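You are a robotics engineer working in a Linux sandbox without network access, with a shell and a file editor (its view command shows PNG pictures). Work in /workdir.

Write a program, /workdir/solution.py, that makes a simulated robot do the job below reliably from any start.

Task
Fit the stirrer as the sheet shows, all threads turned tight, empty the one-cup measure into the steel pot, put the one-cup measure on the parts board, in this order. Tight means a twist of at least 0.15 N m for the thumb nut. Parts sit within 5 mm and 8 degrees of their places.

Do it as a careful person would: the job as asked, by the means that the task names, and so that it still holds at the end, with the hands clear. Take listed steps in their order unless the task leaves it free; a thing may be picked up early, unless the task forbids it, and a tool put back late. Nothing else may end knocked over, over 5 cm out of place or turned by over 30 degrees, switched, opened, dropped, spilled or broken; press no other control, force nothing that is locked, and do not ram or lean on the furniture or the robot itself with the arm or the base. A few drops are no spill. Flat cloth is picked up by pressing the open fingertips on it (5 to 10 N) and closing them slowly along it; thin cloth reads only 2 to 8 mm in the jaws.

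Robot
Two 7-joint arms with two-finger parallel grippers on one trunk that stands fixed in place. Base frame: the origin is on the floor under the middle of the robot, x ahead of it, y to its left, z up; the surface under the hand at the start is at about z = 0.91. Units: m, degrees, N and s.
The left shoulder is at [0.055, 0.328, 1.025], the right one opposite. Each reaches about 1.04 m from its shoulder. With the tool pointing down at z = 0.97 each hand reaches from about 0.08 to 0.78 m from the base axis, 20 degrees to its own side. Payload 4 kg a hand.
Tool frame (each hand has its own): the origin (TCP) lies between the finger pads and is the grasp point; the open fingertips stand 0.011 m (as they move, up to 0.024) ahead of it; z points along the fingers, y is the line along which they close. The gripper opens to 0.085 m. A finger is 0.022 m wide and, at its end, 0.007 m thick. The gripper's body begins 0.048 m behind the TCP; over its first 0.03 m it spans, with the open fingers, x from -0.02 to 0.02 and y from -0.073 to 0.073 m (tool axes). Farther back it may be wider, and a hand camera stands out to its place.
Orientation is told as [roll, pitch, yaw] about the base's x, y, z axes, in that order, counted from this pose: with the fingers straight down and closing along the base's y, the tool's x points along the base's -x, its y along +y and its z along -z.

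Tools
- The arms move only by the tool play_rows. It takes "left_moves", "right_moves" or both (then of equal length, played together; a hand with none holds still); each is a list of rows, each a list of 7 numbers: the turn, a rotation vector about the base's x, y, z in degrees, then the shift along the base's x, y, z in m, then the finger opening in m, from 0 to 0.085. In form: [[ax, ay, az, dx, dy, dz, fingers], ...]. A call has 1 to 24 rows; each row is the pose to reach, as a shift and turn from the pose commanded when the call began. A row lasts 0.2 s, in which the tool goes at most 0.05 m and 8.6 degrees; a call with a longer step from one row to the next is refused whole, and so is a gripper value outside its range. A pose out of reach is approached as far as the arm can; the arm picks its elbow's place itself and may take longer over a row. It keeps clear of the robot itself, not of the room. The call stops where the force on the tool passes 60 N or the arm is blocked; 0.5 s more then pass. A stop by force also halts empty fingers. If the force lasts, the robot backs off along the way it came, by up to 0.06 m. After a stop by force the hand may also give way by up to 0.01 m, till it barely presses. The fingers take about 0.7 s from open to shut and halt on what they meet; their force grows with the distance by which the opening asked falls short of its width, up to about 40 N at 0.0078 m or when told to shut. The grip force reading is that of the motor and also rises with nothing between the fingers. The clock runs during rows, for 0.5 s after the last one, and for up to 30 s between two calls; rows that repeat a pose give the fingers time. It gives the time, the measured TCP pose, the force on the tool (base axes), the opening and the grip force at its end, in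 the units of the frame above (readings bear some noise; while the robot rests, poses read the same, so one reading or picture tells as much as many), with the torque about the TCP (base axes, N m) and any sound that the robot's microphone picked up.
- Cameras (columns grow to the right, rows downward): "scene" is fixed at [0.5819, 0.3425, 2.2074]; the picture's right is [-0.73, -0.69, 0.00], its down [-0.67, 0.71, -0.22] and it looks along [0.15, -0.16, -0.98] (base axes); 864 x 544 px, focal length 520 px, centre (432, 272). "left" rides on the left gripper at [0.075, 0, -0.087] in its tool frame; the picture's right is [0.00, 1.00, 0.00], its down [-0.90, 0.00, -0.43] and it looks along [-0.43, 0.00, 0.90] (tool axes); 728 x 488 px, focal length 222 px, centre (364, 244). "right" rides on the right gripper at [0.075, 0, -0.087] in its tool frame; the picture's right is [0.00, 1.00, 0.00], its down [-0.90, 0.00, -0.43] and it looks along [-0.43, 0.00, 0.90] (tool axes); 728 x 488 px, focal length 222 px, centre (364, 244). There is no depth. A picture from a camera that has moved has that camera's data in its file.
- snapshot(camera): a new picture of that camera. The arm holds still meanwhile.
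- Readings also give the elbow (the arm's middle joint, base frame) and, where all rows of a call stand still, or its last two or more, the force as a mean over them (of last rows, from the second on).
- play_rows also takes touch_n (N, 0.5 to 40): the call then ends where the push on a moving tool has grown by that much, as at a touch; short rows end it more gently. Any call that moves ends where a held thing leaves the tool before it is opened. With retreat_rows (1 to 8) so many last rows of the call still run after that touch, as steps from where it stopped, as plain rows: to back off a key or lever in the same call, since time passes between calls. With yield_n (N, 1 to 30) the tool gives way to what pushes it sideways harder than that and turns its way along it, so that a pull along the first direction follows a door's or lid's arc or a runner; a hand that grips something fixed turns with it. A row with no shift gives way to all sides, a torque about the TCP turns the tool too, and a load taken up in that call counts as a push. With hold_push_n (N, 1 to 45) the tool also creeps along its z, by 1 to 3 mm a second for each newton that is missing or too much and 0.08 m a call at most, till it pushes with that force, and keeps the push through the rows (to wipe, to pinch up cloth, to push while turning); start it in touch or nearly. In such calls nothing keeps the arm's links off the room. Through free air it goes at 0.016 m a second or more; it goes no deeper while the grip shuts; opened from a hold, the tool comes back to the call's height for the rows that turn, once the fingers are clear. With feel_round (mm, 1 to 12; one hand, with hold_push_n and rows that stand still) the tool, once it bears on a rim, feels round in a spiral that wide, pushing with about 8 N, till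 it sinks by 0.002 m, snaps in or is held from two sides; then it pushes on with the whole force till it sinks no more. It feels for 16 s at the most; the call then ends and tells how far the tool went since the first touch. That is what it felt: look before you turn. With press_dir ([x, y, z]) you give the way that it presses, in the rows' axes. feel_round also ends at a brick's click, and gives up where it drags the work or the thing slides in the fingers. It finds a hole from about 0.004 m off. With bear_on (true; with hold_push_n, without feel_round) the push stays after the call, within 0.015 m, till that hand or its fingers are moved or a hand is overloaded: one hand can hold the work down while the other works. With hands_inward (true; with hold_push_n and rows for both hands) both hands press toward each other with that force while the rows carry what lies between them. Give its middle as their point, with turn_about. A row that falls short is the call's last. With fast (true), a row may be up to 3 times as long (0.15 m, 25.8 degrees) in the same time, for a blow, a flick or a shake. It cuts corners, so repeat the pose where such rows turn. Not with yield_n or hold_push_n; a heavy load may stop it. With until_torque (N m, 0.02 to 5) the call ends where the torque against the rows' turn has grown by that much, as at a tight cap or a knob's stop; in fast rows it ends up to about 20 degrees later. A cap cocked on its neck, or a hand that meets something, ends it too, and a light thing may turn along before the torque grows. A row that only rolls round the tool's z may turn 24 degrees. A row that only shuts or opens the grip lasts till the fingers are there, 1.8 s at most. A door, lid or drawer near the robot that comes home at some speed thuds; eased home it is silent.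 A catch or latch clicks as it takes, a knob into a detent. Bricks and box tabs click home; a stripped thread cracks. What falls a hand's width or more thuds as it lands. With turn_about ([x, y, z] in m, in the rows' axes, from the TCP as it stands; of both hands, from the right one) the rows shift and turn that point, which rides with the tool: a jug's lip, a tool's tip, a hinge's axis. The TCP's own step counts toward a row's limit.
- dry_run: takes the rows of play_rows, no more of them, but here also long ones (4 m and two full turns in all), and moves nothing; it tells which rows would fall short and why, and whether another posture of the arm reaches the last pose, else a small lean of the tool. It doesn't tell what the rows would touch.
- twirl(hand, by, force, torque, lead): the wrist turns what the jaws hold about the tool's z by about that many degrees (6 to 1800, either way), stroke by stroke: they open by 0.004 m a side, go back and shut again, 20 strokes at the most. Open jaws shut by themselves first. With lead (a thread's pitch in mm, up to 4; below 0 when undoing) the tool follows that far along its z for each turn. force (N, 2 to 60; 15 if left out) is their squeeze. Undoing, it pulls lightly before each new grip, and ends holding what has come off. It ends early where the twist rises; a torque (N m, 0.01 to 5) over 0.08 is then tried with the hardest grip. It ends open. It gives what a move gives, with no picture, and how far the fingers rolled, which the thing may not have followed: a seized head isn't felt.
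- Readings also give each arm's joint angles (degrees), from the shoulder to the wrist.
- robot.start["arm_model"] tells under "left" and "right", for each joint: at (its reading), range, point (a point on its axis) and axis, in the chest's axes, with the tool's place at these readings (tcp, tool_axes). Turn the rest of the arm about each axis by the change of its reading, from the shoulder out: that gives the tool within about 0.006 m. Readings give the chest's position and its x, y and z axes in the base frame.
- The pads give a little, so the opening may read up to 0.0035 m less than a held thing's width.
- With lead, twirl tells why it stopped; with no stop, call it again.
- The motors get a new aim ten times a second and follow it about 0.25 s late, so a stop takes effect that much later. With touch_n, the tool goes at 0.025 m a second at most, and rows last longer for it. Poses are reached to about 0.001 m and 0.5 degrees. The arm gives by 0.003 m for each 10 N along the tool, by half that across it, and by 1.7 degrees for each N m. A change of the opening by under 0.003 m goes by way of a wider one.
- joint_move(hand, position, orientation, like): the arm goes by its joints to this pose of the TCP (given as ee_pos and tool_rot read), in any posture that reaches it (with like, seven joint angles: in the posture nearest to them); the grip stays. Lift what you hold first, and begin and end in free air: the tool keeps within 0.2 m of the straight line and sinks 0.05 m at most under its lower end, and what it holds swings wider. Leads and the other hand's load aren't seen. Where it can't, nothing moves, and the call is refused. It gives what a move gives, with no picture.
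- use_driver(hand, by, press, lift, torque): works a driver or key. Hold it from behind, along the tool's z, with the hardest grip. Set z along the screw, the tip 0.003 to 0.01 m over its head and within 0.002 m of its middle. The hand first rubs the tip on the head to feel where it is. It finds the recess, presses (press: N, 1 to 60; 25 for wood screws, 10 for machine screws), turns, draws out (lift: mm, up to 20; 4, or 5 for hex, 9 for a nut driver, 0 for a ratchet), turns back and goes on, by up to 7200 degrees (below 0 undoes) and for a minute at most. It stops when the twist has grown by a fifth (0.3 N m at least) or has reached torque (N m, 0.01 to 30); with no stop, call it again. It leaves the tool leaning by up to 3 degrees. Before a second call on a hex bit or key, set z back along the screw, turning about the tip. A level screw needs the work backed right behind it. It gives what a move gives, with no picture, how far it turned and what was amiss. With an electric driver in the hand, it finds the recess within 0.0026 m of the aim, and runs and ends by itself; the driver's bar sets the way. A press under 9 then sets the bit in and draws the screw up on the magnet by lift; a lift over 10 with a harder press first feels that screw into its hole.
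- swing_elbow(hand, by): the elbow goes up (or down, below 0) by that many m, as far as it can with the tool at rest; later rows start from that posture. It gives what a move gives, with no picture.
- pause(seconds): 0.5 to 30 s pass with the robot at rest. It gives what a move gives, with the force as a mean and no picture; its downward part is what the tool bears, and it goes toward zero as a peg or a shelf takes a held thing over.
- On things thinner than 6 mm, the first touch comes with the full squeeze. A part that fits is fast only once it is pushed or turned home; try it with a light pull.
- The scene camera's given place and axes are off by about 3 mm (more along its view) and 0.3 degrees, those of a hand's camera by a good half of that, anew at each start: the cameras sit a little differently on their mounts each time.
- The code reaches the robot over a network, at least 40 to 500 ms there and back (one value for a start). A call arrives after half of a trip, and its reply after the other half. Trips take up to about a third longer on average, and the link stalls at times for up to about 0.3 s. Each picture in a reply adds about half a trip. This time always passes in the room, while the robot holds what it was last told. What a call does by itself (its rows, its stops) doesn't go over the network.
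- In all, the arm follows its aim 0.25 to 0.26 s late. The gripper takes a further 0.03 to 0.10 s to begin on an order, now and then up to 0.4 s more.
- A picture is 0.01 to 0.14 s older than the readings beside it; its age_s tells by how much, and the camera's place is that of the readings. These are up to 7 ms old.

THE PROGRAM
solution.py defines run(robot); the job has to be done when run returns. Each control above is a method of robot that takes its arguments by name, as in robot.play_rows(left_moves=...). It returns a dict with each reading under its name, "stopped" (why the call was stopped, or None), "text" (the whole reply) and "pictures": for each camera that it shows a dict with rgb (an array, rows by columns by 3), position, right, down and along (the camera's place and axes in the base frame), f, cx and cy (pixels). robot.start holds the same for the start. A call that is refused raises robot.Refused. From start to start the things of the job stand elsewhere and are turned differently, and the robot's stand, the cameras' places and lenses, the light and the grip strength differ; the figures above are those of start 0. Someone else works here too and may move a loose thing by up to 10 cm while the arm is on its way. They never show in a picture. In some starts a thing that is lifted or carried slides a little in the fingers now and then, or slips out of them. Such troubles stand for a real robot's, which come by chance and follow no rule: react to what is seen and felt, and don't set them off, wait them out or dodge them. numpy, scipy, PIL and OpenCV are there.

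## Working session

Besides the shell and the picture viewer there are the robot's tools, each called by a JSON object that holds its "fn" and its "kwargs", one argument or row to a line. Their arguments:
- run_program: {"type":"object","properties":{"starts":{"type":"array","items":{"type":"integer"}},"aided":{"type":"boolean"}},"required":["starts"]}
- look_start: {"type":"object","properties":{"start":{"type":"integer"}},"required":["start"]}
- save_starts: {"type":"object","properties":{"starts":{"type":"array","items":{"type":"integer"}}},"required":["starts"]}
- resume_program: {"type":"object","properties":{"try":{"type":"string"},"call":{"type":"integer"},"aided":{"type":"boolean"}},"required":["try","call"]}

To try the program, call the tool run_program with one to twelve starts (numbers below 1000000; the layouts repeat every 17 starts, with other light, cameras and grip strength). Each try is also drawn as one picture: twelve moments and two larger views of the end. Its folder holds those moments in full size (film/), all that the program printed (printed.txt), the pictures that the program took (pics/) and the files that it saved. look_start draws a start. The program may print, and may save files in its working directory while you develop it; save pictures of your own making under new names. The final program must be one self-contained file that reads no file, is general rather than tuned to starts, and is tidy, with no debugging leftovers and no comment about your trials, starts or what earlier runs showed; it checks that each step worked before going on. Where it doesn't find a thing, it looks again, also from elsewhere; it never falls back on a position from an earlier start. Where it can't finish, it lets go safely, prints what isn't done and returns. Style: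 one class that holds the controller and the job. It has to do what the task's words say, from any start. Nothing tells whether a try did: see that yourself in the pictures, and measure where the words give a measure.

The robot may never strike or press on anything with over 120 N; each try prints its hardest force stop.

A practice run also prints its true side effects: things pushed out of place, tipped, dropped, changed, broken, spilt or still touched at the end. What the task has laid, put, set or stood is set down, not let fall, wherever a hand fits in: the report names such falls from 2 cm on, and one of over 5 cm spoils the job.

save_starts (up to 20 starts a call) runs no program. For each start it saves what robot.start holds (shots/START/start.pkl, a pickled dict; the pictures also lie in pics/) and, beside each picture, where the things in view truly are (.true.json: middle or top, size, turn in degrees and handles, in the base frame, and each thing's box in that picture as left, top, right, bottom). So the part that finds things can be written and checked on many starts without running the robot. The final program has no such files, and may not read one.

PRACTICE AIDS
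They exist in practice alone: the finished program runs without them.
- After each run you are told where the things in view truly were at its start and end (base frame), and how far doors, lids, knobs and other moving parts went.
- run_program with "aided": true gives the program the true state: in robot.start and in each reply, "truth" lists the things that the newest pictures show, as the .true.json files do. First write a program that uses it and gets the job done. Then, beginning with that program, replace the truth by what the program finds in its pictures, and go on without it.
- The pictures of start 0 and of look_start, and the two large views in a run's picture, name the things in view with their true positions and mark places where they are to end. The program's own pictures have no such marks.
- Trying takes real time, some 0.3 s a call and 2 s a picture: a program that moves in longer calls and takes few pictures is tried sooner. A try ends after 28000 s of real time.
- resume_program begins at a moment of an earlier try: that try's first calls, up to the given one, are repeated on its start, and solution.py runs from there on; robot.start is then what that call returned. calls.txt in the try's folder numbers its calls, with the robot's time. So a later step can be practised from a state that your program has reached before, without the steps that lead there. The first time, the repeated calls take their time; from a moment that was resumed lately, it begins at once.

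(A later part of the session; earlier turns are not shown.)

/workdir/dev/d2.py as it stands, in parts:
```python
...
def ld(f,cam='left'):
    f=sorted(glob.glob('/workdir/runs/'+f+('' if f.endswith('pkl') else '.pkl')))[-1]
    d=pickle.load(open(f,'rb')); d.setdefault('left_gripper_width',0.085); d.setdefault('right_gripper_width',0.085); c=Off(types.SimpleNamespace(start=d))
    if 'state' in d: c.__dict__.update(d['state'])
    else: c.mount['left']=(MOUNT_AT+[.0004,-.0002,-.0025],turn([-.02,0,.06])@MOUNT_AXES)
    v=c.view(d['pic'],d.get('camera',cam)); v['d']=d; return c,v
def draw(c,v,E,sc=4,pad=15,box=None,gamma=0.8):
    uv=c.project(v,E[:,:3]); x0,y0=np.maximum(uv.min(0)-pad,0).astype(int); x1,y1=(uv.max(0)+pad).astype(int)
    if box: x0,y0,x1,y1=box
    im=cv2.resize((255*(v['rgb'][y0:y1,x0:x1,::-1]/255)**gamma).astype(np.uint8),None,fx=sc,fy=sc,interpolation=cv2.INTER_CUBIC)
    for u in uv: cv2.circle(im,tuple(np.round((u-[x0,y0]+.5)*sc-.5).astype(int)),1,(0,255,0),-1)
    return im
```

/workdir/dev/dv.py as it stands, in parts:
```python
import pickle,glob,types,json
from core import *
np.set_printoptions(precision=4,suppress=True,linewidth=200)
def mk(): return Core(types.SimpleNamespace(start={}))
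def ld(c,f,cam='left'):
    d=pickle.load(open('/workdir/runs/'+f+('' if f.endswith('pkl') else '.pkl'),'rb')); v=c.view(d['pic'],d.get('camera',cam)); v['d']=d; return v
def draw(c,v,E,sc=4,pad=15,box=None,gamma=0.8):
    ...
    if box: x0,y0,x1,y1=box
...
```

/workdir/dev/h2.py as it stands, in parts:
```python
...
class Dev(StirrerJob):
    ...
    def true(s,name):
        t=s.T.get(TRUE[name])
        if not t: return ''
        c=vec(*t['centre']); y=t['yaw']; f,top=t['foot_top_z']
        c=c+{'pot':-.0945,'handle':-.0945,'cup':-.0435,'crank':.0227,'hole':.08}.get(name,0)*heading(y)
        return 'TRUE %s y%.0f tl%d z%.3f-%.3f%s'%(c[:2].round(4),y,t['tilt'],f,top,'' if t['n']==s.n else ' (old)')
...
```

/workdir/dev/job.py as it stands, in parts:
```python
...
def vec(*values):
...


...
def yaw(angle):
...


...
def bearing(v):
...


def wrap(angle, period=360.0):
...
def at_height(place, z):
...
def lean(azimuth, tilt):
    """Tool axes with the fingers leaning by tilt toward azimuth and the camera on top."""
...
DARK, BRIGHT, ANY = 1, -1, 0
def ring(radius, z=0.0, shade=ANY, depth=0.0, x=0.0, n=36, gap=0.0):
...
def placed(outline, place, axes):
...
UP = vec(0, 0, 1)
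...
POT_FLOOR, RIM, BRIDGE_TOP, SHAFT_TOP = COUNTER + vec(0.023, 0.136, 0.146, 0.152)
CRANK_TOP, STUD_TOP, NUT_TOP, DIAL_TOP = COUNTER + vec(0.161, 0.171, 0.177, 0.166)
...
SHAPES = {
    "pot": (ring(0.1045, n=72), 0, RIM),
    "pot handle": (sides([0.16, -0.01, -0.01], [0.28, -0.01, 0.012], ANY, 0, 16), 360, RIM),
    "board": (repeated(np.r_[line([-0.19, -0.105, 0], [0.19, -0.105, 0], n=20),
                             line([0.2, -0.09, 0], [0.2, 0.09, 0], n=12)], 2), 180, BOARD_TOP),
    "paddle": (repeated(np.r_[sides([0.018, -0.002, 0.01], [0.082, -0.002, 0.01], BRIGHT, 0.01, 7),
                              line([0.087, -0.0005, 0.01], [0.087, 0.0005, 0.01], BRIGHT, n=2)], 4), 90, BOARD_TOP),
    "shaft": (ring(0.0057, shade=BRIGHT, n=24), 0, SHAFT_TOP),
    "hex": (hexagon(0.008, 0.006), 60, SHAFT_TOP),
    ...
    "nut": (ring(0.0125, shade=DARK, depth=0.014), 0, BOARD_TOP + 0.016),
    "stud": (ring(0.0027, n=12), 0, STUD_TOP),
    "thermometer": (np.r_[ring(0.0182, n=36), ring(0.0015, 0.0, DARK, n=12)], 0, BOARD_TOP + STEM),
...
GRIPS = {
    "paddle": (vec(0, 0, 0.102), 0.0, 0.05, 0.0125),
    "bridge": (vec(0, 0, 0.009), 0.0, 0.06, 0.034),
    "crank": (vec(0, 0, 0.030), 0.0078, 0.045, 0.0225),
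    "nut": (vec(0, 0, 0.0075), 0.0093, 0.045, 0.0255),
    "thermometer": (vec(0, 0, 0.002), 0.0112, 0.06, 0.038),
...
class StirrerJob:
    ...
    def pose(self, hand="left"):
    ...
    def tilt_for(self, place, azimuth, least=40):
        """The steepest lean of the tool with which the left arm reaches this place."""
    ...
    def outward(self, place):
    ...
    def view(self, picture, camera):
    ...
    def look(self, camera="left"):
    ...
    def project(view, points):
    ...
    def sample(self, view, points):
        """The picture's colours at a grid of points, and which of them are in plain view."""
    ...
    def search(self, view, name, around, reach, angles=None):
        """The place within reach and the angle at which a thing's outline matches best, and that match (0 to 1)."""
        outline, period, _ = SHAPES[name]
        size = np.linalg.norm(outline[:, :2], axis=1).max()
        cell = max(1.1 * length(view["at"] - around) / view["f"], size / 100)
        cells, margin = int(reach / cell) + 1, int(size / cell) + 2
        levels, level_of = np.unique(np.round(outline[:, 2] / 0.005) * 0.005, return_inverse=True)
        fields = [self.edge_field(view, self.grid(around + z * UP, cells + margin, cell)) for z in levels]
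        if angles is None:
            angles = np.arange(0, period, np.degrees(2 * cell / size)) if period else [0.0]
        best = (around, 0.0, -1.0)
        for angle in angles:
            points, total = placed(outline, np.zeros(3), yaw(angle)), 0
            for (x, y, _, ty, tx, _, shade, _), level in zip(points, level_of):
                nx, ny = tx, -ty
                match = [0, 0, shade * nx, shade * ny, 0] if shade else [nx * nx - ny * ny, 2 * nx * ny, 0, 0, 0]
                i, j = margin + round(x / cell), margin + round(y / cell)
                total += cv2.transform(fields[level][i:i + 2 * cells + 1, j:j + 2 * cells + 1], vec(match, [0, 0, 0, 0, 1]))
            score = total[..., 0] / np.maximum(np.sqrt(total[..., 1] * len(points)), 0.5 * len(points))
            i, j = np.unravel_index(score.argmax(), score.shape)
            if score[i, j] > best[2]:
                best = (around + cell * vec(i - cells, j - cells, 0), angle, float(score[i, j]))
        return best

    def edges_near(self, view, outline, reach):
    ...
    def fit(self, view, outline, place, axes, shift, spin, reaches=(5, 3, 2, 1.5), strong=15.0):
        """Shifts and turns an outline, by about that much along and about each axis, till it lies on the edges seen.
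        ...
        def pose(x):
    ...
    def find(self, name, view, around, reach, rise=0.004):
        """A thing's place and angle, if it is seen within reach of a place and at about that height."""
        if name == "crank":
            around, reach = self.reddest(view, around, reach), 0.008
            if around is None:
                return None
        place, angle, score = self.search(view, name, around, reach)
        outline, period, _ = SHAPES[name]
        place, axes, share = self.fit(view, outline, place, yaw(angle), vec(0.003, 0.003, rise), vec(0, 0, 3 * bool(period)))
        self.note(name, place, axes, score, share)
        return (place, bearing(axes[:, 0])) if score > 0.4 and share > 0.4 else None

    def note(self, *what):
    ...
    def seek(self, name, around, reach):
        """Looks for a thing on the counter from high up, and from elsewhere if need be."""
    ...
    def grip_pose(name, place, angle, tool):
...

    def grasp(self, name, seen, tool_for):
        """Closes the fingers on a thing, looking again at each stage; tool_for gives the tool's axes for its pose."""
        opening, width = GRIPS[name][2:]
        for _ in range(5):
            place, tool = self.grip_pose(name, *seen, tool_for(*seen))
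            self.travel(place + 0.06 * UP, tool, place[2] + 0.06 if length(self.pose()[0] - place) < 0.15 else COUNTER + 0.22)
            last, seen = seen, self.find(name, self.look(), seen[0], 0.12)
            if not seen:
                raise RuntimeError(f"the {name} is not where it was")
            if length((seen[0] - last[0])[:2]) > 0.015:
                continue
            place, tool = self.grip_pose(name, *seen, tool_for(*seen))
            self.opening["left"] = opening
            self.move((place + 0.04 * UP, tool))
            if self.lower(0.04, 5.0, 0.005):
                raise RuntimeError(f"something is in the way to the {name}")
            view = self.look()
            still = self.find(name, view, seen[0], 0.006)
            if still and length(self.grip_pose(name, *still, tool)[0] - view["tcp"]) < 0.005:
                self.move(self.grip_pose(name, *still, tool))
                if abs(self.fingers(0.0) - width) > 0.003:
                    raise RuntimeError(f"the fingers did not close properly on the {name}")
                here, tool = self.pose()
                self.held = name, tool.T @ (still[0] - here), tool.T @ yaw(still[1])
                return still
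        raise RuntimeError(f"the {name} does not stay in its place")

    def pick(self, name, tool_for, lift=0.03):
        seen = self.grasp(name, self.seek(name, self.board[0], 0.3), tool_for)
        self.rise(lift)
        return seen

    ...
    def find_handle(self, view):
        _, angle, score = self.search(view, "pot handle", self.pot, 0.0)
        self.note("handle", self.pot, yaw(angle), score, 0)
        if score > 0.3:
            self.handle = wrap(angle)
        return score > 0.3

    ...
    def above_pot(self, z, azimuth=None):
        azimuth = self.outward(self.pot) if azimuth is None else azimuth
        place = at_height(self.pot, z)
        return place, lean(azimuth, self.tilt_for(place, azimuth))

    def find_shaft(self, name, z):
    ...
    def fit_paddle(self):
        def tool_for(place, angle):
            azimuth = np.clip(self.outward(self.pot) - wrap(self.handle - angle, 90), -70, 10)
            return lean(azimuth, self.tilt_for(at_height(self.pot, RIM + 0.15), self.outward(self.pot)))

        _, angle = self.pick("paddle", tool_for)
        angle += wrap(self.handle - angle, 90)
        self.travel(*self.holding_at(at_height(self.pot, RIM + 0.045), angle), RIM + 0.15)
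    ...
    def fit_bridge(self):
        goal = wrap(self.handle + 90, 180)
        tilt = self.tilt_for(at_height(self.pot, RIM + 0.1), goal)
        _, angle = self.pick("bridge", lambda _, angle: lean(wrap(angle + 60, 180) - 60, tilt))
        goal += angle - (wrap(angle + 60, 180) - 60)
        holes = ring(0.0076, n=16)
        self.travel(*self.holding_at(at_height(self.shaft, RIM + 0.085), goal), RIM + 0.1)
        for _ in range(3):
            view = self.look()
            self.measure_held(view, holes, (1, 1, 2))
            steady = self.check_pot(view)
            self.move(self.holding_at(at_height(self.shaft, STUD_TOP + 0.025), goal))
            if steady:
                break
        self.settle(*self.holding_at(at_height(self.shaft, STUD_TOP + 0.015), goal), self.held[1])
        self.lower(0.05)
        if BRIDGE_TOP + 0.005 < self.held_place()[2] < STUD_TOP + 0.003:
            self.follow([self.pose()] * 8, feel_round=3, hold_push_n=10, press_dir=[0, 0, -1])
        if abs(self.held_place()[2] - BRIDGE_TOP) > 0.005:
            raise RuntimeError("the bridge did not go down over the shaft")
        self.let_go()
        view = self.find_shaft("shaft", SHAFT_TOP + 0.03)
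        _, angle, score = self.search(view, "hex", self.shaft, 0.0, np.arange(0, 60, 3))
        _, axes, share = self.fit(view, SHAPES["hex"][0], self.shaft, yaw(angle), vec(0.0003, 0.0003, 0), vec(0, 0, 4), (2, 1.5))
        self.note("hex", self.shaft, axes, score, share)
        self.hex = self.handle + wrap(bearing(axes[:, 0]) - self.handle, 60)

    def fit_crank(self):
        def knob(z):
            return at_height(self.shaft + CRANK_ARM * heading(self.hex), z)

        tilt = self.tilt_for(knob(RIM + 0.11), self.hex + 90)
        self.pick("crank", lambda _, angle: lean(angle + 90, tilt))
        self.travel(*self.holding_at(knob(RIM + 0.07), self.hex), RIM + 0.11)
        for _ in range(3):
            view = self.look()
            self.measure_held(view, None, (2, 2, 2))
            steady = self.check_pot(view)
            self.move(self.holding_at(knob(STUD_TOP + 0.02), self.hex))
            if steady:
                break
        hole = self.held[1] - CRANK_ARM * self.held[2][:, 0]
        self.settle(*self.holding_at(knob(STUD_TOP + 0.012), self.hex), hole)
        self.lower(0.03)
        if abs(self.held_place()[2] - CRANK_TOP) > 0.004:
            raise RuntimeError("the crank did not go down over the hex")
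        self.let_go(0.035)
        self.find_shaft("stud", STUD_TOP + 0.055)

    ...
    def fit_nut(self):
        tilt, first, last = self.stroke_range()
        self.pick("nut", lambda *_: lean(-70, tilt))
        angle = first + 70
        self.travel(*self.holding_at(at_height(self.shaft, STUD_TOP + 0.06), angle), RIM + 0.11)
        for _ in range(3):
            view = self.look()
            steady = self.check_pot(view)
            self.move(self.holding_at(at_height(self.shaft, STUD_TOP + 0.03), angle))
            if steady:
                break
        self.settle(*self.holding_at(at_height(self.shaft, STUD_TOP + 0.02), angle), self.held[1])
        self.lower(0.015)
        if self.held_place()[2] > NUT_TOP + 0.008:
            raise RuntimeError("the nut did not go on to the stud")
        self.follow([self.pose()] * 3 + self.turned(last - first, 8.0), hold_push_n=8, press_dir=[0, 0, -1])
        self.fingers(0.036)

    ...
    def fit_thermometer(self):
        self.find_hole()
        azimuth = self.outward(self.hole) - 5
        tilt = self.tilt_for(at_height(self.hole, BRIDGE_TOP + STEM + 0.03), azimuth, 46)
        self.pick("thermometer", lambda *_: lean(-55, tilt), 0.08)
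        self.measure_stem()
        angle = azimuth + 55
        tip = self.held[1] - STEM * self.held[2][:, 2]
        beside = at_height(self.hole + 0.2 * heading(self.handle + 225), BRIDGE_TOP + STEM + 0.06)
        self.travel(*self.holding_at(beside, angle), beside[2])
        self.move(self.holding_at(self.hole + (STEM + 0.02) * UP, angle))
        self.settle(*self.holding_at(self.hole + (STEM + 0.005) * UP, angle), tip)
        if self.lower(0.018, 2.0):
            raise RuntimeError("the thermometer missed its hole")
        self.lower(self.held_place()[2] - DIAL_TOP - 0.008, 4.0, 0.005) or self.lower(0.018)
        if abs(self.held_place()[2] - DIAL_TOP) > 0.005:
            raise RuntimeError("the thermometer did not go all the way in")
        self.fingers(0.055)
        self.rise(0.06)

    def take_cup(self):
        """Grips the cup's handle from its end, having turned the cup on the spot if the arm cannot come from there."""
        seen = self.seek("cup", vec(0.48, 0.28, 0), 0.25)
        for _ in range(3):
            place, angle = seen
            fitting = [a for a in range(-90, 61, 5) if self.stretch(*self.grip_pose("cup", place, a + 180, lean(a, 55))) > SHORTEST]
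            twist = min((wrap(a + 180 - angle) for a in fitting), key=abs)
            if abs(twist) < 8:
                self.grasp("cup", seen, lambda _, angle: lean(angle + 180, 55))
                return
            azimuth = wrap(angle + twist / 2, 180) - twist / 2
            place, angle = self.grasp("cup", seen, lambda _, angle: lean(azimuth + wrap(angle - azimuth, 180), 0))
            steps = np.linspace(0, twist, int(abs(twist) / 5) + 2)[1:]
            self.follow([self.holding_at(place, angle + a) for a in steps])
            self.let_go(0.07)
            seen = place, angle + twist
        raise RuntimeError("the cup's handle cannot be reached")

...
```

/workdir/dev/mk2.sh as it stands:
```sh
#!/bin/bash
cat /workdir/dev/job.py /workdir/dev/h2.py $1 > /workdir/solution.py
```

View /tmp/a.png

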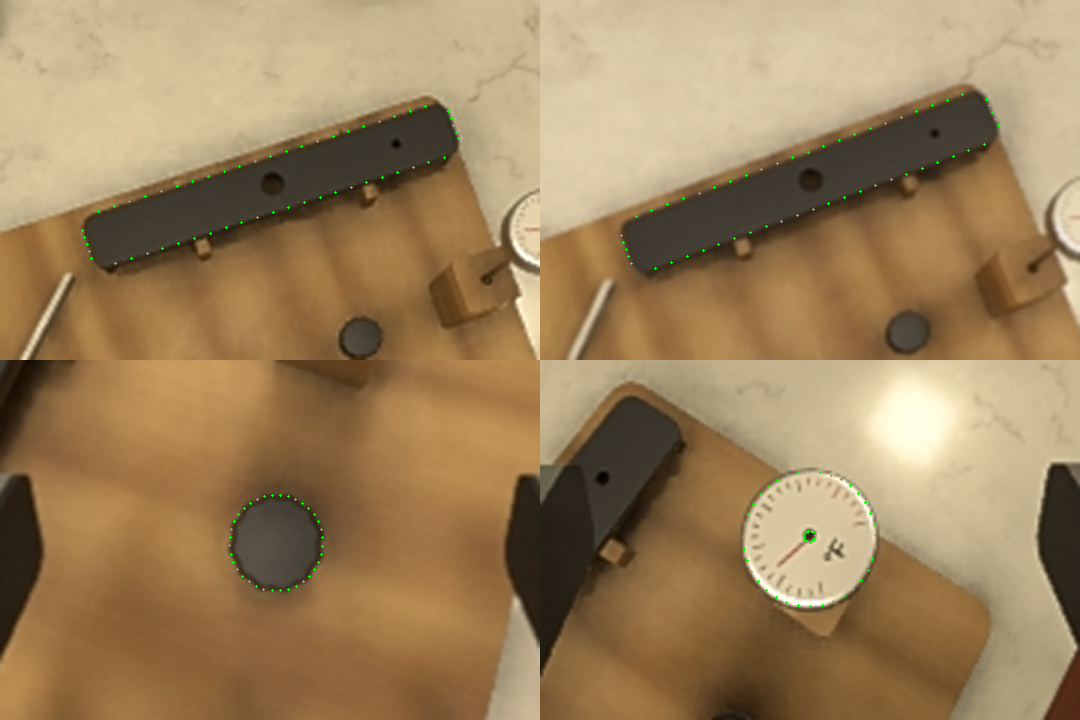

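```bash
cd /workdir/dev; python3 - <<'EOF'
s=open('job.py').read()
def rep(a,b,n=1):
    global s
    assert s.count(a)>=1,a
    if n==1: assert s.count(a)==1,(s.count(a),a)
    s=s.replace(a,b)
rep('''        """The place within reach and the angle at which a thing's outline matches best, and that match (0 to 1)."""''','''        """The few places within reach and angles at which a thing's outline matches best: match (0 to 1), place, angle."""''')
rep('''        best = (around, 0.0, -1.0)
        for angle in angles:''','''        best, best_angle = np.full((2, 2 * cells + 1, 2 * cells + 1), -1.0)
        for angle in angles:''')
rep('''            i, j = np.unravel_index(score.argmax(), score.shape)
            if score[i, j] > best[2]:
                best = (around + cell * vec(i - cells, j - cells, 0), angle, float(score[i, j]))
        return best
''','''            best, best_angle = np.maximum(best, score), np.where(score > best, angle, best_angle)
        peaks = np.argwhere(best == cv2.dilate(best, np.ones((9, 9))))
        return [(best[i, j], around + cell * vec(i - cells, j - cells, 0), float(best_angle[i, j]))
                for i, j in peaks[np.argsort(-best[tuple(peaks.T)])[:6]]]
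''')
rep('''        place, angle, score = self.search(view, name, around, reach)
        outline, period, _ = SHAPES[name]
        place, axes, share = self.fit(view, outline, place, yaw(angle), vec(0.003, 0.003, rise), vec(0, 0, 3 * bool(period)))
        self.note(name, place, axes, score, share)
        return (place, bearing(axes[:, 0])) if score > 0.4 and share > 0.4 else None
''','''        outline, period, _ = SHAPES[name]
        found = []
        for match, place, angle in self.search(view, name, around, reach):
            place, axes, share = self.fit(view, outline, place, yaw(angle), vec(0.003, 0.003, rise), vec(0, 0, 3 * bool(period)))
            if name not in ("bridge", "nut") or self.is_black(view, placed(outline * 0.6, place, axes)[:, :3]):
                found.append((match, share, place, axes))
        match, share, place, axes = max(found, key=lambda f: f[0] + f[1], default=(0, 0, around, np.eye(3)))
        self.note(name, place, axes, match, share)
        return (place, bearing(axes[:, 0])) if match > 0.45 and share > 0.5 else None

    def is_black(self, view, points):
        rgb, free = self.sample(view, points[None])
        red, _, blue = np.median(rgb[free > 0], 0) if free.any() else (255, 255, 255)
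        return red < 1.5 * blue + 10 and red < 0.65 * np.percentile(view["rgb"][..., 0], 90)
''')
rep('''        _, angle, score = self.search(view, "pot handle", self.pot, 0.0)''','''        score, _, angle = self.search(view, "pot handle", self.pot, 0.0)[0]''')
rep('''        _, angle, score = self.search(view, "hex", self.shaft, 0.0, np.arange(0, 60, 3))''','''        score, _, angle = self.search(view, "hex", self.shaft, 0.0, np.arange(0, 60, 3))[0]''')
# grasp: lean_for gives azimuth and least tilt
rep('''    def grasp(self, name, seen, tool_for):
        """Closes the fingers on a thing, looking again at each stage; tool_for gives the tool's axes for its pose."""
        opening, width = GRIPS[name][2:]
        for _ in range(5):
            place, tool = self.grip_pose(name, *seen, tool_for(*seen))
''','''    def grasp(self, name, seen, azimuth_for, tilt):
        """Closes the fingers on a thing, looking again at each stage; azimuth_for gives the hand's for the thing's angle."""
        def tool_for(place, angle):
            return lean(azimuth_for(angle), self.tilt_for(place + GRIPS[name][0] + 0.07 * UP, azimuth_for(angle), tilt))

        opening, width = GRIPS[name][2:]
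        for _ in range(5):
            place, tool = self.grip_pose(name, *seen, tool_for(*seen))
''')
rep('''    def pick(self, name, tool_for, lift=0.03):
        seen = self.grasp(name, self.seek(name, self.board[0], 0.3), tool_for)''','''    def pick(self, name, azimuth_for, tilt, lift=0.03):
        seen = self.grasp(name, self.seek(name, self.board[0], 0.3), azimuth_for, tilt)''')
rep('''        def tool_for(place, angle):
            azimuth = np.clip(self.outward(self.pot) - wrap(self.handle - angle, 90), -70, 10)
            return lean(azimuth, self.tilt_for(at_height(self.pot, RIM + 0.15), self.outward(self.pot)))

        _, angle = self.pick("paddle", tool_for)
''','''        azimuth = self.outward(self.pot)
        tilt = self.tilt_for(at_height(self.pot, RIM + 0.15), azimuth)
        _, angle = self.pick("paddle", lambda angle: np.clip(azimuth - wrap(self.handle - angle, 90), -70, 10), tilt)
''')
rep('''lambda _, angle: lean(wrap(angle + 60, 180) - 60, tilt))''','''lambda angle: wrap(angle + 60, 180) - 60, tilt)''')
rep('''lambda _, angle: lean(angle + 90, tilt))''','''lambda angle: angle + 90, tilt)''')
rep('''lambda *_: lean(-70, tilt))''','''lambda _: -70, tilt)''')
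rep('''lambda *_: lean(-55, tilt), 0.08)''','''lambda _: -55, tilt, 0.08)''')
rep('''lambda _, angle: lean(angle + 180, 55))''','''lambda angle: angle + 180, 55)''')
rep('''lambda _, angle: lean(azimuth + wrap(angle - azimuth, 180), 0))''','''lambda angle: azimuth + wrap(angle - azimuth, 180), 0)''')
open('job.py','w').write(s)
EOF
python3 t2.py bridge nut thermometer paddle; ./mk2.sh
```

```text
parts_hi paddle: [0,1,-1 0° s76/76] [-0,2,-1 -0° s82/76] [0,0,2 1° s70/100] [1,1,2 -0° s77/96] [2,1,1 -0° s78/78] [1,3,-2 -0° s86/75] [-1,1,0 -0° s78/75] [1,2,-0 0° s79/77] t1.0
parts_hi bridge: [-1,-0,2 0° s71/93] [-0,1,0 -0° s79/91] [-0,-0,1 1° s82/96] [-0,0,0 -0° s78/91] [1,0,1 -0° s68/67] [-1,1,2 -0° s76/96] [-2,1,1 -0° s64/91] [-0,1,1 0° s77/94] t2.7
parts_hi nut: [-1,-0,1 s81/100] [-1,1,1 s84/100] [0,-1,1 s86/100] [0,0,0 s86/100] [0,-0,1 s76/100] [0,1,2 s81/100] [-2,0,1 s87/100] [0,1,1 s82/100] t0.1
parts_hi thermometer: [1,-6,-6 s72/98] [2,-4,-7 s66/92] [3,-4,-5 s70/94] [2,-3,-5 s75/90] [3,-4,-5 s68/94] [2,-5,-7 s75/94] [2,-4,-7 s68/100] [3,-4,-6 s72/98] t0.1
paddle_lo paddle: [-1,-1,-2 0° s92/100] [-1,1,-2 -0° s89/100] [1,-1,-1 1° s90/100] [0,-0,-3 -0° s93/100] [0,0,-1 -0° s92/100] [0,1,-1 -0° s91/100] [-1,-0,-2 -0° s91/100] [1,2,-1 0° s93/100] t0.5
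bridge_lo bridge: [1,0,1 0° s70/95] [0,0,1 0° s70/97] [0,1,1 -0° s67/92] [0,0,1 -0° s69/97] [-0,2,1 -0° s67/97] [0,1,1 0° s70/97] t1.9
nut_lo nut: [-1,-0,2 s80/100] [-0,1,3 s87/100] [-0,-0,2 s92/100] [-0,0,3 s92/100] [-1,-0,4 s73/100] [0,1,3 s93/100] [-1,0,3 s92/100] [-0,1,3 s92/100] t0.1
thermometer_lo thermometer: [1,-2,-1 s92/100] [1,-0,-0 s90/100] [2,-2,-1 s89/98] [2,-1,-0 s87/100] [2,-1,0 s91/100] [1,-1,-2 s91/98] [1,-1,-1 s92/100] [2,-1,-1 s93/100] t0.1
```

```bash
cd /workdir/dev; python3 - <<'EOF'
s=open('job.py').read()
def rep(a,b,n=1):
    global s
    assert s.count(a)>=1,a
    if n==1: assert s.count(a)==1,(s.count(a),a)
    s=s.replace(a,b)
rep('''        self.note(name, place, axes, match, share)
        return (place, bearing(axes[:, 0])) if match > 0.45 and share > 0.5 else None
''','''        if 0 < abs(place[2] - around[2]) < 0.0045:
            place = view["at"] + (place - view["at"]) * (around[2] - view["at"][2]) / (place[2] - view["at"][2])
        self.note(name, place, axes, match, share)
        return (place, bearing(axes[:, 0])) if match > 0.45 and share > 0.5 else None
''')
rep('''self.find(name, self.look(), seen[0], 0.12)''','''self.find(name, self.look(), at_height(seen[0], SHAPES[name][2]), 0.12)''')
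open('job.py','w').write(s)
EOF
./mk2.sh
```

```text
(no output)
```

{"fn": "run_program", "kwargs": {
  "starts": [0,104,109],
  "aided": true
}}

```text
start 0: the program ran to its end; ended at 87 s after 35 calls; force stops 0; side effects: none; picture: runs/030_start0/film.png
truly, at the start (base frame, m): stirring paddle middle [0.516, -0.01, 0.992], turned -48.0 degrees; stirrer bridge middle [0.576, -0.21, 0.934], turned -93.0 degrees; crank arm middle [0.458, -0.146, 0.94], turned -85.0 degrees; milk thermometer middle [0.474, -0.3, 0.98], turned -93.0 degrees; thumb nut middle [0.471, -0.228, 0.926], turned -93.0 degrees; one-cup measure middle [0.479, 0.244, 0.936], turned 26.0 degrees; steel pot middle [0.811, 0.066, 1.0], turned -64.0 degrees; parts board top [0.51, -0.135, 0.918], turned -93.0 degrees; parts board middle [0.51, -0.135, 0.939], turned -93.0 degrees; kitchen scale tare button middle [0.674, 0.38, 0.929], slid to -0.0 (shut 0.0, open 0.002); cooker oven dial middle [0.39, 0.63, 0.833], turned to 0.0 degrees (shut 0.0, open 260.0); glass measuring jug middle [0.757, -0.323, 0.968], turned -78.0 degrees; top left drawer unit drawer middle [0.622, 0.222, 0.779], slid to 0.0 (shut 0.0, open 0.475); kitchen scale middle [0.76, 0.435, 0.919], turned -90.0 degrees
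truly, at the end (base frame, m): stirring paddle middle [0.769, 0.151, 1.007], turned -62.0 degrees; stirrer bridge middle [0.576, -0.21, 0.934], turned -93.0 degrees; crank arm middle [0.458, -0.146, 0.94], turned -85.0 degrees; milk thermometer middle [0.474, -0.3, 0.98], turned -93.0 degrees; thumb nut middle [0.471, -0.228, 0.926], turned -93.0 degrees; one-cup measure middle [0.479, 0.244, 0.936], turned 26.0 degrees; steel pot middle [0.811, 0.066, 1.0], turned -64.0 degrees; parts board top [0.51, -0.135, 0.918], turned -93.0 degrees; short wooden spoon middle [0.76, 0.312, 0.918], turned 0.0 degrees; open sugar bag middle [0.955, 0.02, 0.979], turned -82.0 degrees; short whisk middle [0.87, -0.072, 0.937], turned 2.0 degrees; dial middle [0.945, 0.35, 0.958], turned to 0.0 degrees (shut 0.0, open 355.0); kitchen scale tare button middle [0.674, 0.38, 0.929], slid to -0.0 (shut 0.0, open 0.002); kitchen timer middle [0.945, 0.35, 0.927], turned -90.0 degrees; kitchen scale middle [0.76, 0.435, 0.919], turned -90.0 degrees; milk bottle cap middle [0.849, -0.198, 1.158], turned -90.0 degrees
truly, parts that move: kitchen scale tare button slides from 0 (shut) to 2 (open) mm: -0 at the start, -0 to -0 on the way, -0 at the end; cooker oven dial turns from 0 (shut) to 260 (open) degrees: 0 at the start, 0 to 0 on the way, 0 at the end; top left drawer unit drawer slides from 0 (shut) to 475 (open) mm: 0 at the start, 0 to 0 on the way, 0 at the end; dial turns from 0 (shut) to 355 (open) degrees: 0 at the start, 0 to 0 on the way, 0 at the end
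FAILED the paddle's shaft is not to be seen

start 104: the program ran to its end; ended at 83 s after 35 calls; force stops 0; side effects: none; picture: runs/030_start104/film.png
truly, at the start (base frame, m): stirring paddle middle [0.563, -0.041, 0.992], turned -46.0 degrees; stirrer bridge middle [0.628, -0.239, 0.934], turned -91.0 degrees; crank arm middle [0.508, -0.178, 0.94], turned -83.0 degrees; milk thermometer middle [0.528, -0.332, 0.98], turned -91.0 degrees; thumb nut middle [0.523, -0.26, 0.926], turned -91.0 degrees; one-cup measure middle [0.565, 0.212, 0.936], turned 77.0 degrees; steel pot middle [0.861, 0.066, 1.0], turned -64.0 degrees; parts board top [0.56, -0.166, 0.918], turned -91.0 degrees; parts board middle [0.56, -0.166, 0.939], turned -91.0 degrees; kitchen scale tare button middle [0.724, 0.38, 0.929], slid to -0.0 (shut 0.0, open 0.002); cooker oven dial middle [0.44, 0.63, 0.833], turned to 0.0 degrees (shut 0.0, open 260.0)
truly, at the end (base frame, m): stirring paddle middle [0.819, 0.149, 1.007], turned -63.0 degrees; stirrer bridge middle [0.628, -0.239, 0.934], turned -91.0 degrees; crank arm middle [0.508, -0.178, 0.94], turned -83.0 degrees; milk thermometer middle [0.528, -0.332, 0.98], turned -91.0 degrees; thumb nut middle [0.523, -0.26, 0.926], turned -91.0 degrees; one-cup measure middle [0.565, 0.212, 0.936], turned 77.0 degrees; steel pot middle [0.861, 0.066, 1.0], turned -64.0 degrees; parts board top [0.56, -0.166, 0.918], turned -91.0 degrees; short wooden spoon middle [0.81, 0.312, 0.918], turned 0.0 degrees; open sugar bag middle [1.005, 0.02, 0.979], turned -82.0 degrees; short whisk middle [0.92, -0.072, 0.937], turned 2.0 degrees; dial middle [0.995, 0.35, 0.958], turned to 0.0 degrees (shut 0.0,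 open 355.0); kitchen scale tare button middle [0.724, 0.38, 0.929], slid to -0.0 (shut 0.0, open 0.002); kitchen timer middle [0.995, 0.35, 0.927], turned -90.0 degrees; kitchen scale middle [0.81, 0.435, 0.919], turned -90.0 degrees; milk bottle cap middle [0.899, -0.198, 1.158], turned -90.0 degrees
truly, parts that move: kitchen scale tare button slides from 0 (shut) to 2 (open) mm: -0 at the start, -0 to -0 on the way, -0 at the end; cooker oven dial turns from 0 (shut) to 260 (open) degrees: 0 at the start, 0 to 0 on the way, 0 at the end; dial turns from 0 (shut) to 355 (open) degrees: 0 at the start, 0 to 0 on the way, 0 at the end
FAILED the paddle's shaft is not to be seen

start 109: the program ran to its end; ended at 68 s after 34 calls; force stops 0; side effects: none; picture: runs/030_start109/film.png
truly, at the start (base frame, m): stirring paddle middle [0.403, 0.083, 0.992], turned -45.0 degrees; stirrer bridge middle [0.473, -0.114, 0.934], turned -90.0 degrees; crank arm middle [0.351, -0.055, 0.94], turned -82.0 degrees; milk thermometer middle [0.374, -0.209, 0.98], turned -90.0 degrees; thumb nut middle [0.368, -0.137, 0.926], turned -90.0 degrees; one-cup measure middle [0.404, 0.341, 0.936], turned 68.0 degrees; steel pot middle [0.711, 0.116, 1.0], turned -64.0 degrees; parts board top [0.403, -0.042, 0.918], turned -90.0 degrees; kitchen scale tare button middle [0.574, 0.43, 0.929], slid to -0.0 (shut 0.0, open 0.002); glass measuring jug middle [0.657, -0.273, 0.968], turned -78.0 degrees; parts board middle [0.403, -0.042, 0.939], turned -90.0 degrees; short wooden spoon middle [0.66, 0.362, 0.918], turned 0.0 degrees; kitchen scale middle [0.66, 0.485, 0.919], turned -90.0 degrees; black pot trivet middle [0.67, 0.2, 0.919], turned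 -90.0 degrees; top left drawer unit drawer middle [0.522, 0.272, 0.779], slid to 0.0 (shut 0.0, open 0.475); milk bottle cap middle [0.749, -0.148, 1.158], turned -90.0 degrees
truly, at the end (base frame, m): stirring paddle middle [0.668, 0.202, 1.007], turned -58.0 degrees; stirrer bridge middle [0.473, -0.114, 0.934], turned -90.0 degrees; crank arm middle [0.351, -0.055, 0.94], turned -82.0 degrees; milk thermometer middle [0.374, -0.209, 0.98], turned -90.0 degrees; thumb nut middle [0.368, -0.137, 0.926], turned -90.0 degrees; one-cup measure middle [0.404, 0.341, 0.936], turned 68.0 degrees; steel pot middle [0.711, 0.116, 1.0], turned -64.0 degrees; parts board top [0.403, -0.042, 0.918], turned -90.0 degrees; short wooden spoon middle [0.66, 0.362, 0.918], turned 0.0 degrees; open sugar bag middle [0.855, 0.07, 0.979], turned -82.0 degrees; orange bottle cap middle [0.693, -0.677, 1.085], turned 178.0 degrees; short whisk middle [0.77, -0.022, 0.937], turned 2.0 degrees; dial middle [0.845, 0.4, 0.958], turned to 0.0 degrees (shut 0.0, open 355.0); kitchen scale tare button middle [0.574, 0.43, 0.929], slid to -0.0 (shut 0.0, open 0.002); kitchen timer middle [0.845, 0.4, 0.927], turned -90.0 degrees; orange bottle cap middle [0.74, -0.616, 1.085], turned -128.0 degrees
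truly, parts that move: kitchen scale tare button slides from 0 (shut) to 2 (open) mm: -0 at the start, -0 to -0 on the way, -0 at the end; top left drawer unit drawer slides from 0 (shut) to 475 (open) mm: 0 at the start, 0 to 0 on the way, 0 at the end; dial turns from 0 (shut) to 355 (open) degrees: 0 at the start, 0 to 0 on the way, 0 at the end
FAILED the paddle's shaft is not to be seen
```

```bash
cd /workdir; sed -n '/fit_paddle/,$p' runs/030_start109/log.txt | cut -c1-200 | tail -32; grep '>' runs/030_start0/log.txt | tail -5;  python3 dev/v.py /tmp/a.png 2 3 'runs/030_start0/p032.pkl:264,100,464,300' 'runs/030_start104/p032.pkl:264,100,464,300' 'runs/030_start109/p031.pkl:264,100,464,300'
```

```text
 #12 move<travel<seek<pick  t30 [ 0.3591 -0.042   1.2192] az-16.6 tl30.2 F [0.2, 0.3, 0.8] T -0.01 w 0.0852
 #13 PIC left
   > paddle [0.4036 0.0853 0.918 ] y45.0 tl0.0 sc0.80 sh1.00 TRUE [0.403 0.083] y-45 tl0 z0.918-1.066
 #14 move<travel<grasp<pick  t35 [0.4038 0.0834 1.08  ] az5.0 tl39.7 F [0.7, -0.3, 0.3] T 0.01 w 0.0852
 #15 PIC left
   > paddle [0.4031 0.083  0.918 ] y44.9 tl0.0 sc0.95 sh0.97 TRUE [0.403 0.083] y-45 tl0 z0.918-1.066
 #16 move<grasp<pick<fit_paddle  t37 [0.4029 0.0837 1.0594] az5.1 tl40.1 F [-0.1, -0.6, -0.1] T 0.01 w 0.0503
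 #17 lower<grasp<pick<fit_paddle  t39 [0.4031 0.0834 1.0195] az5.1 tl40.2 F [0.4, 0.4, -0.5] T 0.0 w 0.0503
 #18 PIC left
   > paddle [0.403  0.0828 0.918 ] y44.9 tl0.0 sc0.85 sh0.96 TRUE [0.403 0.083] y-45 tl0 z0.918-1.066
 #19 move<grasp<pick<fit_paddle  t40 [0.4036 0.0835 1.0201] az5.5 tl39.7 F [0.0, -0.1, 1.3] T -0.01 w 0.0503
 #20 fingers<grasp<pick<fit_paddle  t42 [0.4036 0.0834 1.0205] az5.5 tl39.8 F [0.9, -0.9, 1.0] T 0.05 w 0.0125
 #21 move<rise<pick<fit_paddle  t44 [0.4032 0.0838 1.0505] az5.5 tl39.8 F [-0.6, -1.0, -0.6] T 0.0 w 0.0125
 #22 move<travel<fit_paddle  t49 [0.6713 0.2008 1.1935] az-11.4 tl40.1 F [-0.3, 0.0, -1.2] T -0.01 w 0.0125
 #23 PIC left
   > held paddle [0.6704 0.2009 1.0909] y29.0 tl1.2 sc0.00 sh0.76 TRUE [0.671 0.201] y-62 tl1 z1.090-1.241
   > pot [0.67   0.2006 1.046 ] y0.0 tl0.0 sc0.60 sh0.78 TRUE [0.6696 0.2009] y-64 tl0 z0.928-1.072
 #24 move<fit_paddle  t50 [0.6694 0.203  1.1948] az-12.3 tl40.7 F [-1.0, -0.2, -0.7] T 0.01 w 0.0125
 #25 lower<fit_paddle  t56 [0.6699 0.2013 1.0742] az-12.3 tl40.7 F [0.3, 0.1, -0.2] T 0.03 w 0.0125
 #26 lower<fit_paddle  t58 [0.6699 0.2024 1.0509] az-12.3 tl40.7 F [0.9, 0.6, -0.4] T 0.02 w 0.0125
 #27 lower<fit_paddle  t62 [0.6692 0.2026 1.0374] az-12.4 tl40.6 F [0.6, -0.1, 0.1] T 0.0 w 0.0125 stopped in row 17 TOUCH
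 #28 fingers<let_go<fit_paddle  t63 [0.6692 0.2026 1.0373] az-12.4 tl40.5 F [-0.6, -0.6, 0.8] T 0.0 w 0.0501
 #29 move<rise<let_go<fit_paddle  t65 [0.6697 0.2029 1.1081] az-12.4 tl40.6 F [-0.7, 0.7, 0.2] T -0.03 w 0.0504
 #30 move<find_shaft<fit_paddle  t66 [0.669  0.2008 1.1018] az-11.8 tl40.0 F [0.2, 0.5, -0.7] T 0.03 w 0.0853
 #31 PIC left
   > shaft [0.6678 0.1983 1.062 ] y0.0 tl0.0 sc0.32 sh0.25 TRUE [0.668 0.202] y-58 tl0 z0.933-1.081
 #32 move<find_shaft<fit_paddle  t67 [0.6685 0.2011 1.116 ] az-11.7 tl40.0 F [0.3, 0.1, 0.2] T -0.03 w 0.0853
 #33 PIC left
   > shaft [0.6645 0.2024 1.062 ] y0.0 tl0.0 sc0.22 sh0.33 TRUE [0.668 0.202] y-58 tl0 z0.933-1.081
!! fit_paddle RuntimeError("the paddle's shaft is not to be seen")
   truth:
 #34 PIC left
   > paddle [ 0.5147 -0.0106  0.918 ] y42.5 tl0.0 sc0.87 sh0.98 TRUE [ 0.516 -0.01 ] y-48 tl0 z0.918-1.066
   > held paddle [0.7705 0.1466 1.0891] y26.3 tl0.6 sc0.00 sh0.90 TRUE [0.771 0.146] y-63 tl0 z1.089-1.239
   > pot [0.769  0.1495 1.046 ] y0.0 tl0.0 sc0.58 sh0.80 TRUE [0.7696 0.1509] y-64 tl0 z0.928-1.072
   > shaft [0.763  0.1429 1.062 ] y0.0 tl0.0 sc0.24 sh0.21 TRUE [0.769 0.151] y-62 tl0 z0.933-1.081
   > shaft [0.7626 0.1587 1.062 ] y0.0 tl0.0 sc0.34 sh0.42 TRUE [0.769 0.151] y-62 tl0 z0.933-1.081
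```

View /tmp/a.png

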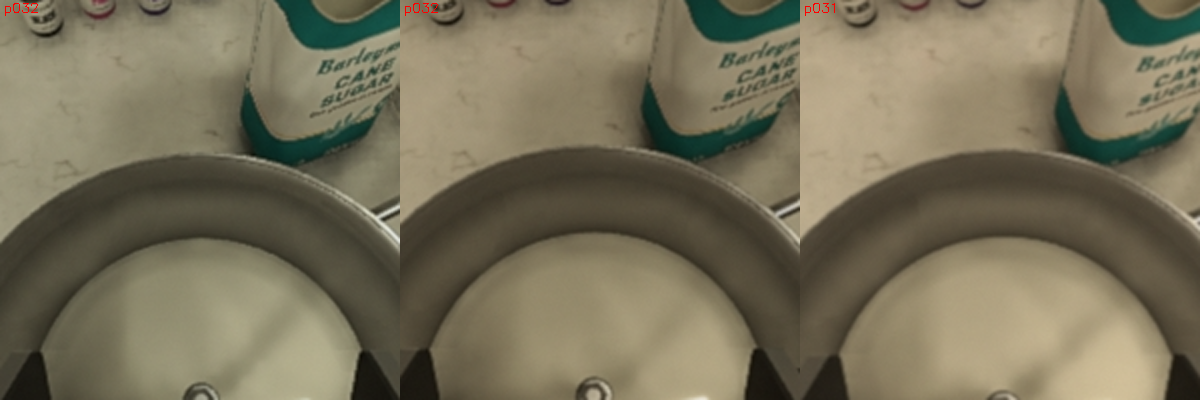

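```bash
cd /workdir; python3 dev/v.py /tmp/a.png 7 3 'runs/030_start0/p032.pkl:334,270,394,330' 'runs/030_start104/p032.pkl:334,270,394,330' 'runs/030_start109/p031.pkl:334,270,394,330'; ls -la --time-style=full-iso runs/030_start0/ runs/030_start104 | head -12; ls -d runs/*; ls runs/01[0-6]*/*.pkl | tr '\n' ' '
```

```text
runs/030_start0/:
total 14284
drwxr-xr-x  4 agent agent    4096 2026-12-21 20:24:50.352131192 +0000 .
drwxr-xr-x 41 agent agent    4096 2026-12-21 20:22:38.184137128 +0000 ..
-rw-r--r--  1 agent agent     680 1970-01-01 00:00:00.000000000 +0000 calls.txt
drwxr-xr-x  2 agent agent    4096 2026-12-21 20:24:50.344131193 +0000 film
-rw-r--r--  1 agent agent 1661238 1970-01-01 00:00:00.000000000 +0000 film.png
-rw-r--r--  1 agent agent    3872 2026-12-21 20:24:31.865024639 +0000 log.txt
-rw-r--r--  1 agent agent 1069588 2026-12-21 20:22:58.139508347 +0000 p004.pkl
-rw-r--r--  1 agent agent 1069612 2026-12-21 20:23:00.088874208 +0000 p005.pkl
-rw-r--r--  1 agent agent 1069909 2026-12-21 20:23:02.959470611 +0000 p007.pkl
-rw-r--r--  1 agent agent 1070182 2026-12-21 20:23:08.798346010 +0000 p009.pkl
runs/002_start0
runs/003_start0
runs/004_start0
runs/004_start2
runs/004_start3
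runs/005_start0
runs/006_start0
runs/007_start0
runs/008_start0
runs/009_start0
runs/010_start0
runs/011_start0
runs/012_start0
runs/013_start0
runs/014_start0
runs/015_start0
runs/016_start0
runs/017_start0
runs/018_start0
runs/019_start0
runs/020_start0
runs/021_start0
runs/022_start0
runs/023_start0
runs/024_start0
runs/025_start0
runs/026_start0
runs/027_start0
runs/029_start102
runs/029_start104
runs/029_start106
runs/029_start109
runs/029_start110
runs/029_start113
runs/029_start117
runs/029_start118
runs/030_start0
runs/030_start104
runs/030_start109
runs/010_start0/p001_cal.pkl runs/010_start0/p002_o1.pkl runs/010_start0/p003_o2.pkl runs/011_start0/p001_cal.pkl runs/011_start0/p002_o1.pkl runs/011_start0/p003_o2.pkl runs/012_start0/p001_cal.pkl runs/012_start0/p002_shaft.pkl runs/012_start0/p003_cr0.pkl runs/012_start0/p004_cr0.pkl runs/012_start0/p005_cr1.pkl runs/012_start0/p006_cr2.pkl runs/012_start0/p007_cr4.pkl runs/012_start0/p008_cr5.pkl runs/012_start0/p009_cr7.pkl runs/012_start0/p010_cr8.pkl runs/012_start0/p011_cr10.pkl runs/012_start0/p012_stud.pkl runs/012_start0/p013_stud.pkl runs/012_start0/p014_n0.pkl runs/012_start0/p015_n1.pkl runs/012_start0/p016_n2.pkl runs/012_start0/p017_n3.pkl runs/013_start0/p001_n3.pkl runs/013_start0/p002_n4.pkl runs/013_start0/p003_n5.pkl runs/013_start0/p004_n6.pkl runs/013_start0/p005_pull.pkl runs/013_start0/p006_n7.pkl runs/013_start0/p007_n8.pkl runs/013_start0/p008_n8.pkl runs/013_start0/p009_n8.pkl runs/014_start0/p001_n.pkl runs/015_start0/p001_n.pkl runs/015_start0/p002_n.pkl runs/015_start0/p003_n.pkl runs/015_start0/p004_n.pkl runs/016_start0/p001_n.pkl runs/016_start0/p002_n.pkl runs/016_start0/p003_n.pkl runs/016_start0/p004_n.pkl 
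```

View /tmp/a.png

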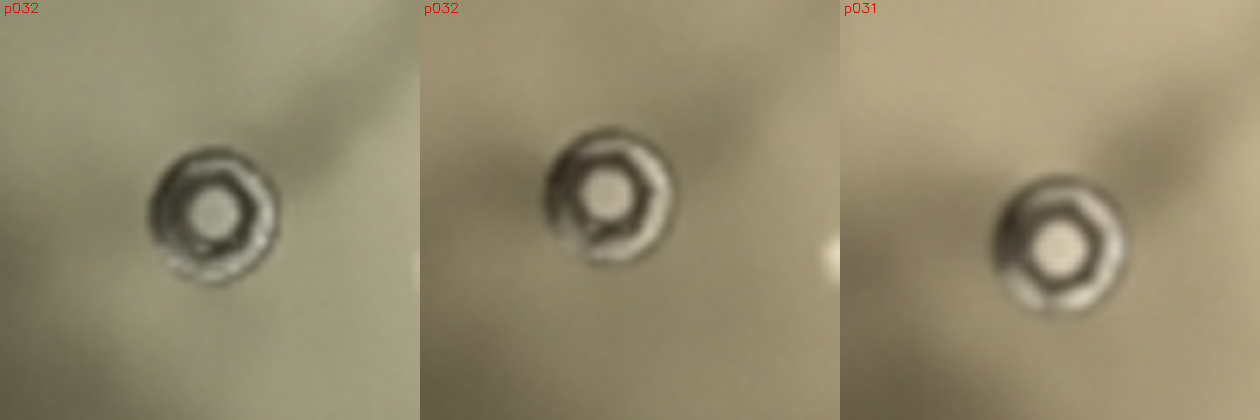

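```bash
cd /workdir/dev; grep -h '> handle' ../runs/030*/log.txt; python3 - <<'EOF'
s=open('job.py').read()
def rep(a,b,n=1):
    global s
    assert s.count(a)>=1,a
    if n==1: assert s.count(a)==1,(s.count(a),a)
    s=s.replace(a,b)
rep('''(ring(0.0057, shade=BRIGHT, n=24), 0, SHAFT_TOP)''','''(np.r_[ring(0.0062, n=16), ring(0.0026, 0.019, BRIGHT, n=16)], 0, SHAFT_TOP)''')
rep('''(ring(0.0027, n=12), 0, STUD_TOP)''','''(ring(0.0026, shade=BRIGHT, n=16), 0, STUD_TOP)''')
open('job.py','w').write(s)
EOF
cat > t4.py <<'EOF'
from d2 import *
ims=[]
for f,name in(('030_start0/p032','shaft'),('030_start104/p032','shaft'),('030_start109/p031','shaft'),('030_start109/p033','shaft'),('012_start0/p002_shaft','shaft'),('012_start0/p012_stud','stud'),('012_start0/p013_stud','stud'),('030_start109/p023','shaft')):
    c,v=ld(f); T={t['name']:t for t in v['d']['truth'] if 'centre' in t}; t=T['stirring paddle']; p=vec(*t['centre'][:2],t['foot_top_z'][1]-(.019 if name=='shaft' else 0)); print(f,p,t['yaw'])
    r=c.find(name,v,p+[.001,-.001,0],0.006,0)
    u=c.project(v,p).astype(int)
    if r:
        E=placed(SHAPES[name][0],r[0],yaw(r[1]))
        if name=='shaft':
            sc,_,a=c.search(v,'hex',r[0],0.0,np.arange(0,60,3))[0]; _,ax,sh=c.fit(v,SHAPES['hex'][0],r[0],yaw(a),vec(.0003,.0003,0),vec(0,0,4),(2,1.5)); print('    hex',sc,a,bearing(ax[:,0]),sh,t['yaw']%60)
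            E=np.r_[E,placed(SHAPES['hex'][0],r[0],ax)]
        ims.append(draw(c,v,E,sc=7,box=(u[0]-22,u[1]-22,u[0]+22,u[1]+22),gamma=1))
while len(ims)<8: ims.append(ims[0]*0)
cv2.imwrite('/tmp/a.png',np.vstack([np.hstack(ims[:4]),np.hstack(ims[4:])]))
EOF
python3 t4.py
```

```text
   > handle [0.7693 0.1493 1.046 ] y-63.2 tl0.0 sc0.70 sh0.00 TRUE [0.7696 0.1509] y-64 tl0 z0.928-1.072
   > handle [0.8194 0.1505 1.046 ] y-63.2 tl0.0 sc0.71 sh0.00 TRUE [0.8196 0.1509] y-64 tl0 z0.928-1.072
   > handle [0.6701 0.2007 1.046 ] y-62.1 tl0.0 sc0.76 sh0.00 TRUE [0.6696 0.2009] y-64 tl0 z0.928-1.072
030_start0/p032 [0.769 0.151 1.062] -62.0
   > shaft [0.769  0.1507 1.062 ] y0.0 tl0.0 sc0.67 sh0.78
    hex 0.619288980960846 21.0 19.480620141901554 0.7222222222222222 58.0
030_start104/p032 [0.819 0.149 1.062] -63.0
   > shaft [0.8193 0.1502 1.062 ] y0.0 tl0.0 sc0.74 sh0.69
    hex 0.6207619309425354 54.0 55.168722700349896 0.7777777777777778 57.0
030_start109/p031 [0.668 0.202 1.062] -58.0
   > shaft [0.6691 0.202  1.062 ] y0.0 tl0.0 sc0.66 sh0.75
    hex 0.5223144888877869 24.0 23.31236515486585 0.7222222222222222 2.0
030_start109/p033 [0.668 0.202 1.062] -58.0
   > shaft [0.6688 0.2023 1.062 ] y0.0 tl0.0 sc0.43 sh0.78
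012_start0/p002_shaft [0.77  0.153 1.062] -64.0
   > shaft [0.7693 0.153  1.062 ] y0.0 tl0.0 sc0.80 sh0.53
    hex 0.7498000264167786 57.0 57.951020861872834 0.7777777777777778 56.0
012_start0/p012_stud [0.766 0.157 1.081] -63.0
   > stud [0.7659 0.1562 1.081 ] y0.0 tl0.0 sc0.90 sh1.00
012_start0/p013_stud [0.773 0.15  1.081] -58.0
   > stud [0.7729 0.15   1.081 ] y0.0 tl0.0 sc0.98 sh0.69
030_start109/p023 [0.671 0.201 1.222] -62.0
   > shaft [0.6698 0.1998 1.222 ] y0.0 tl0.0 sc0.49 sh0.35
```

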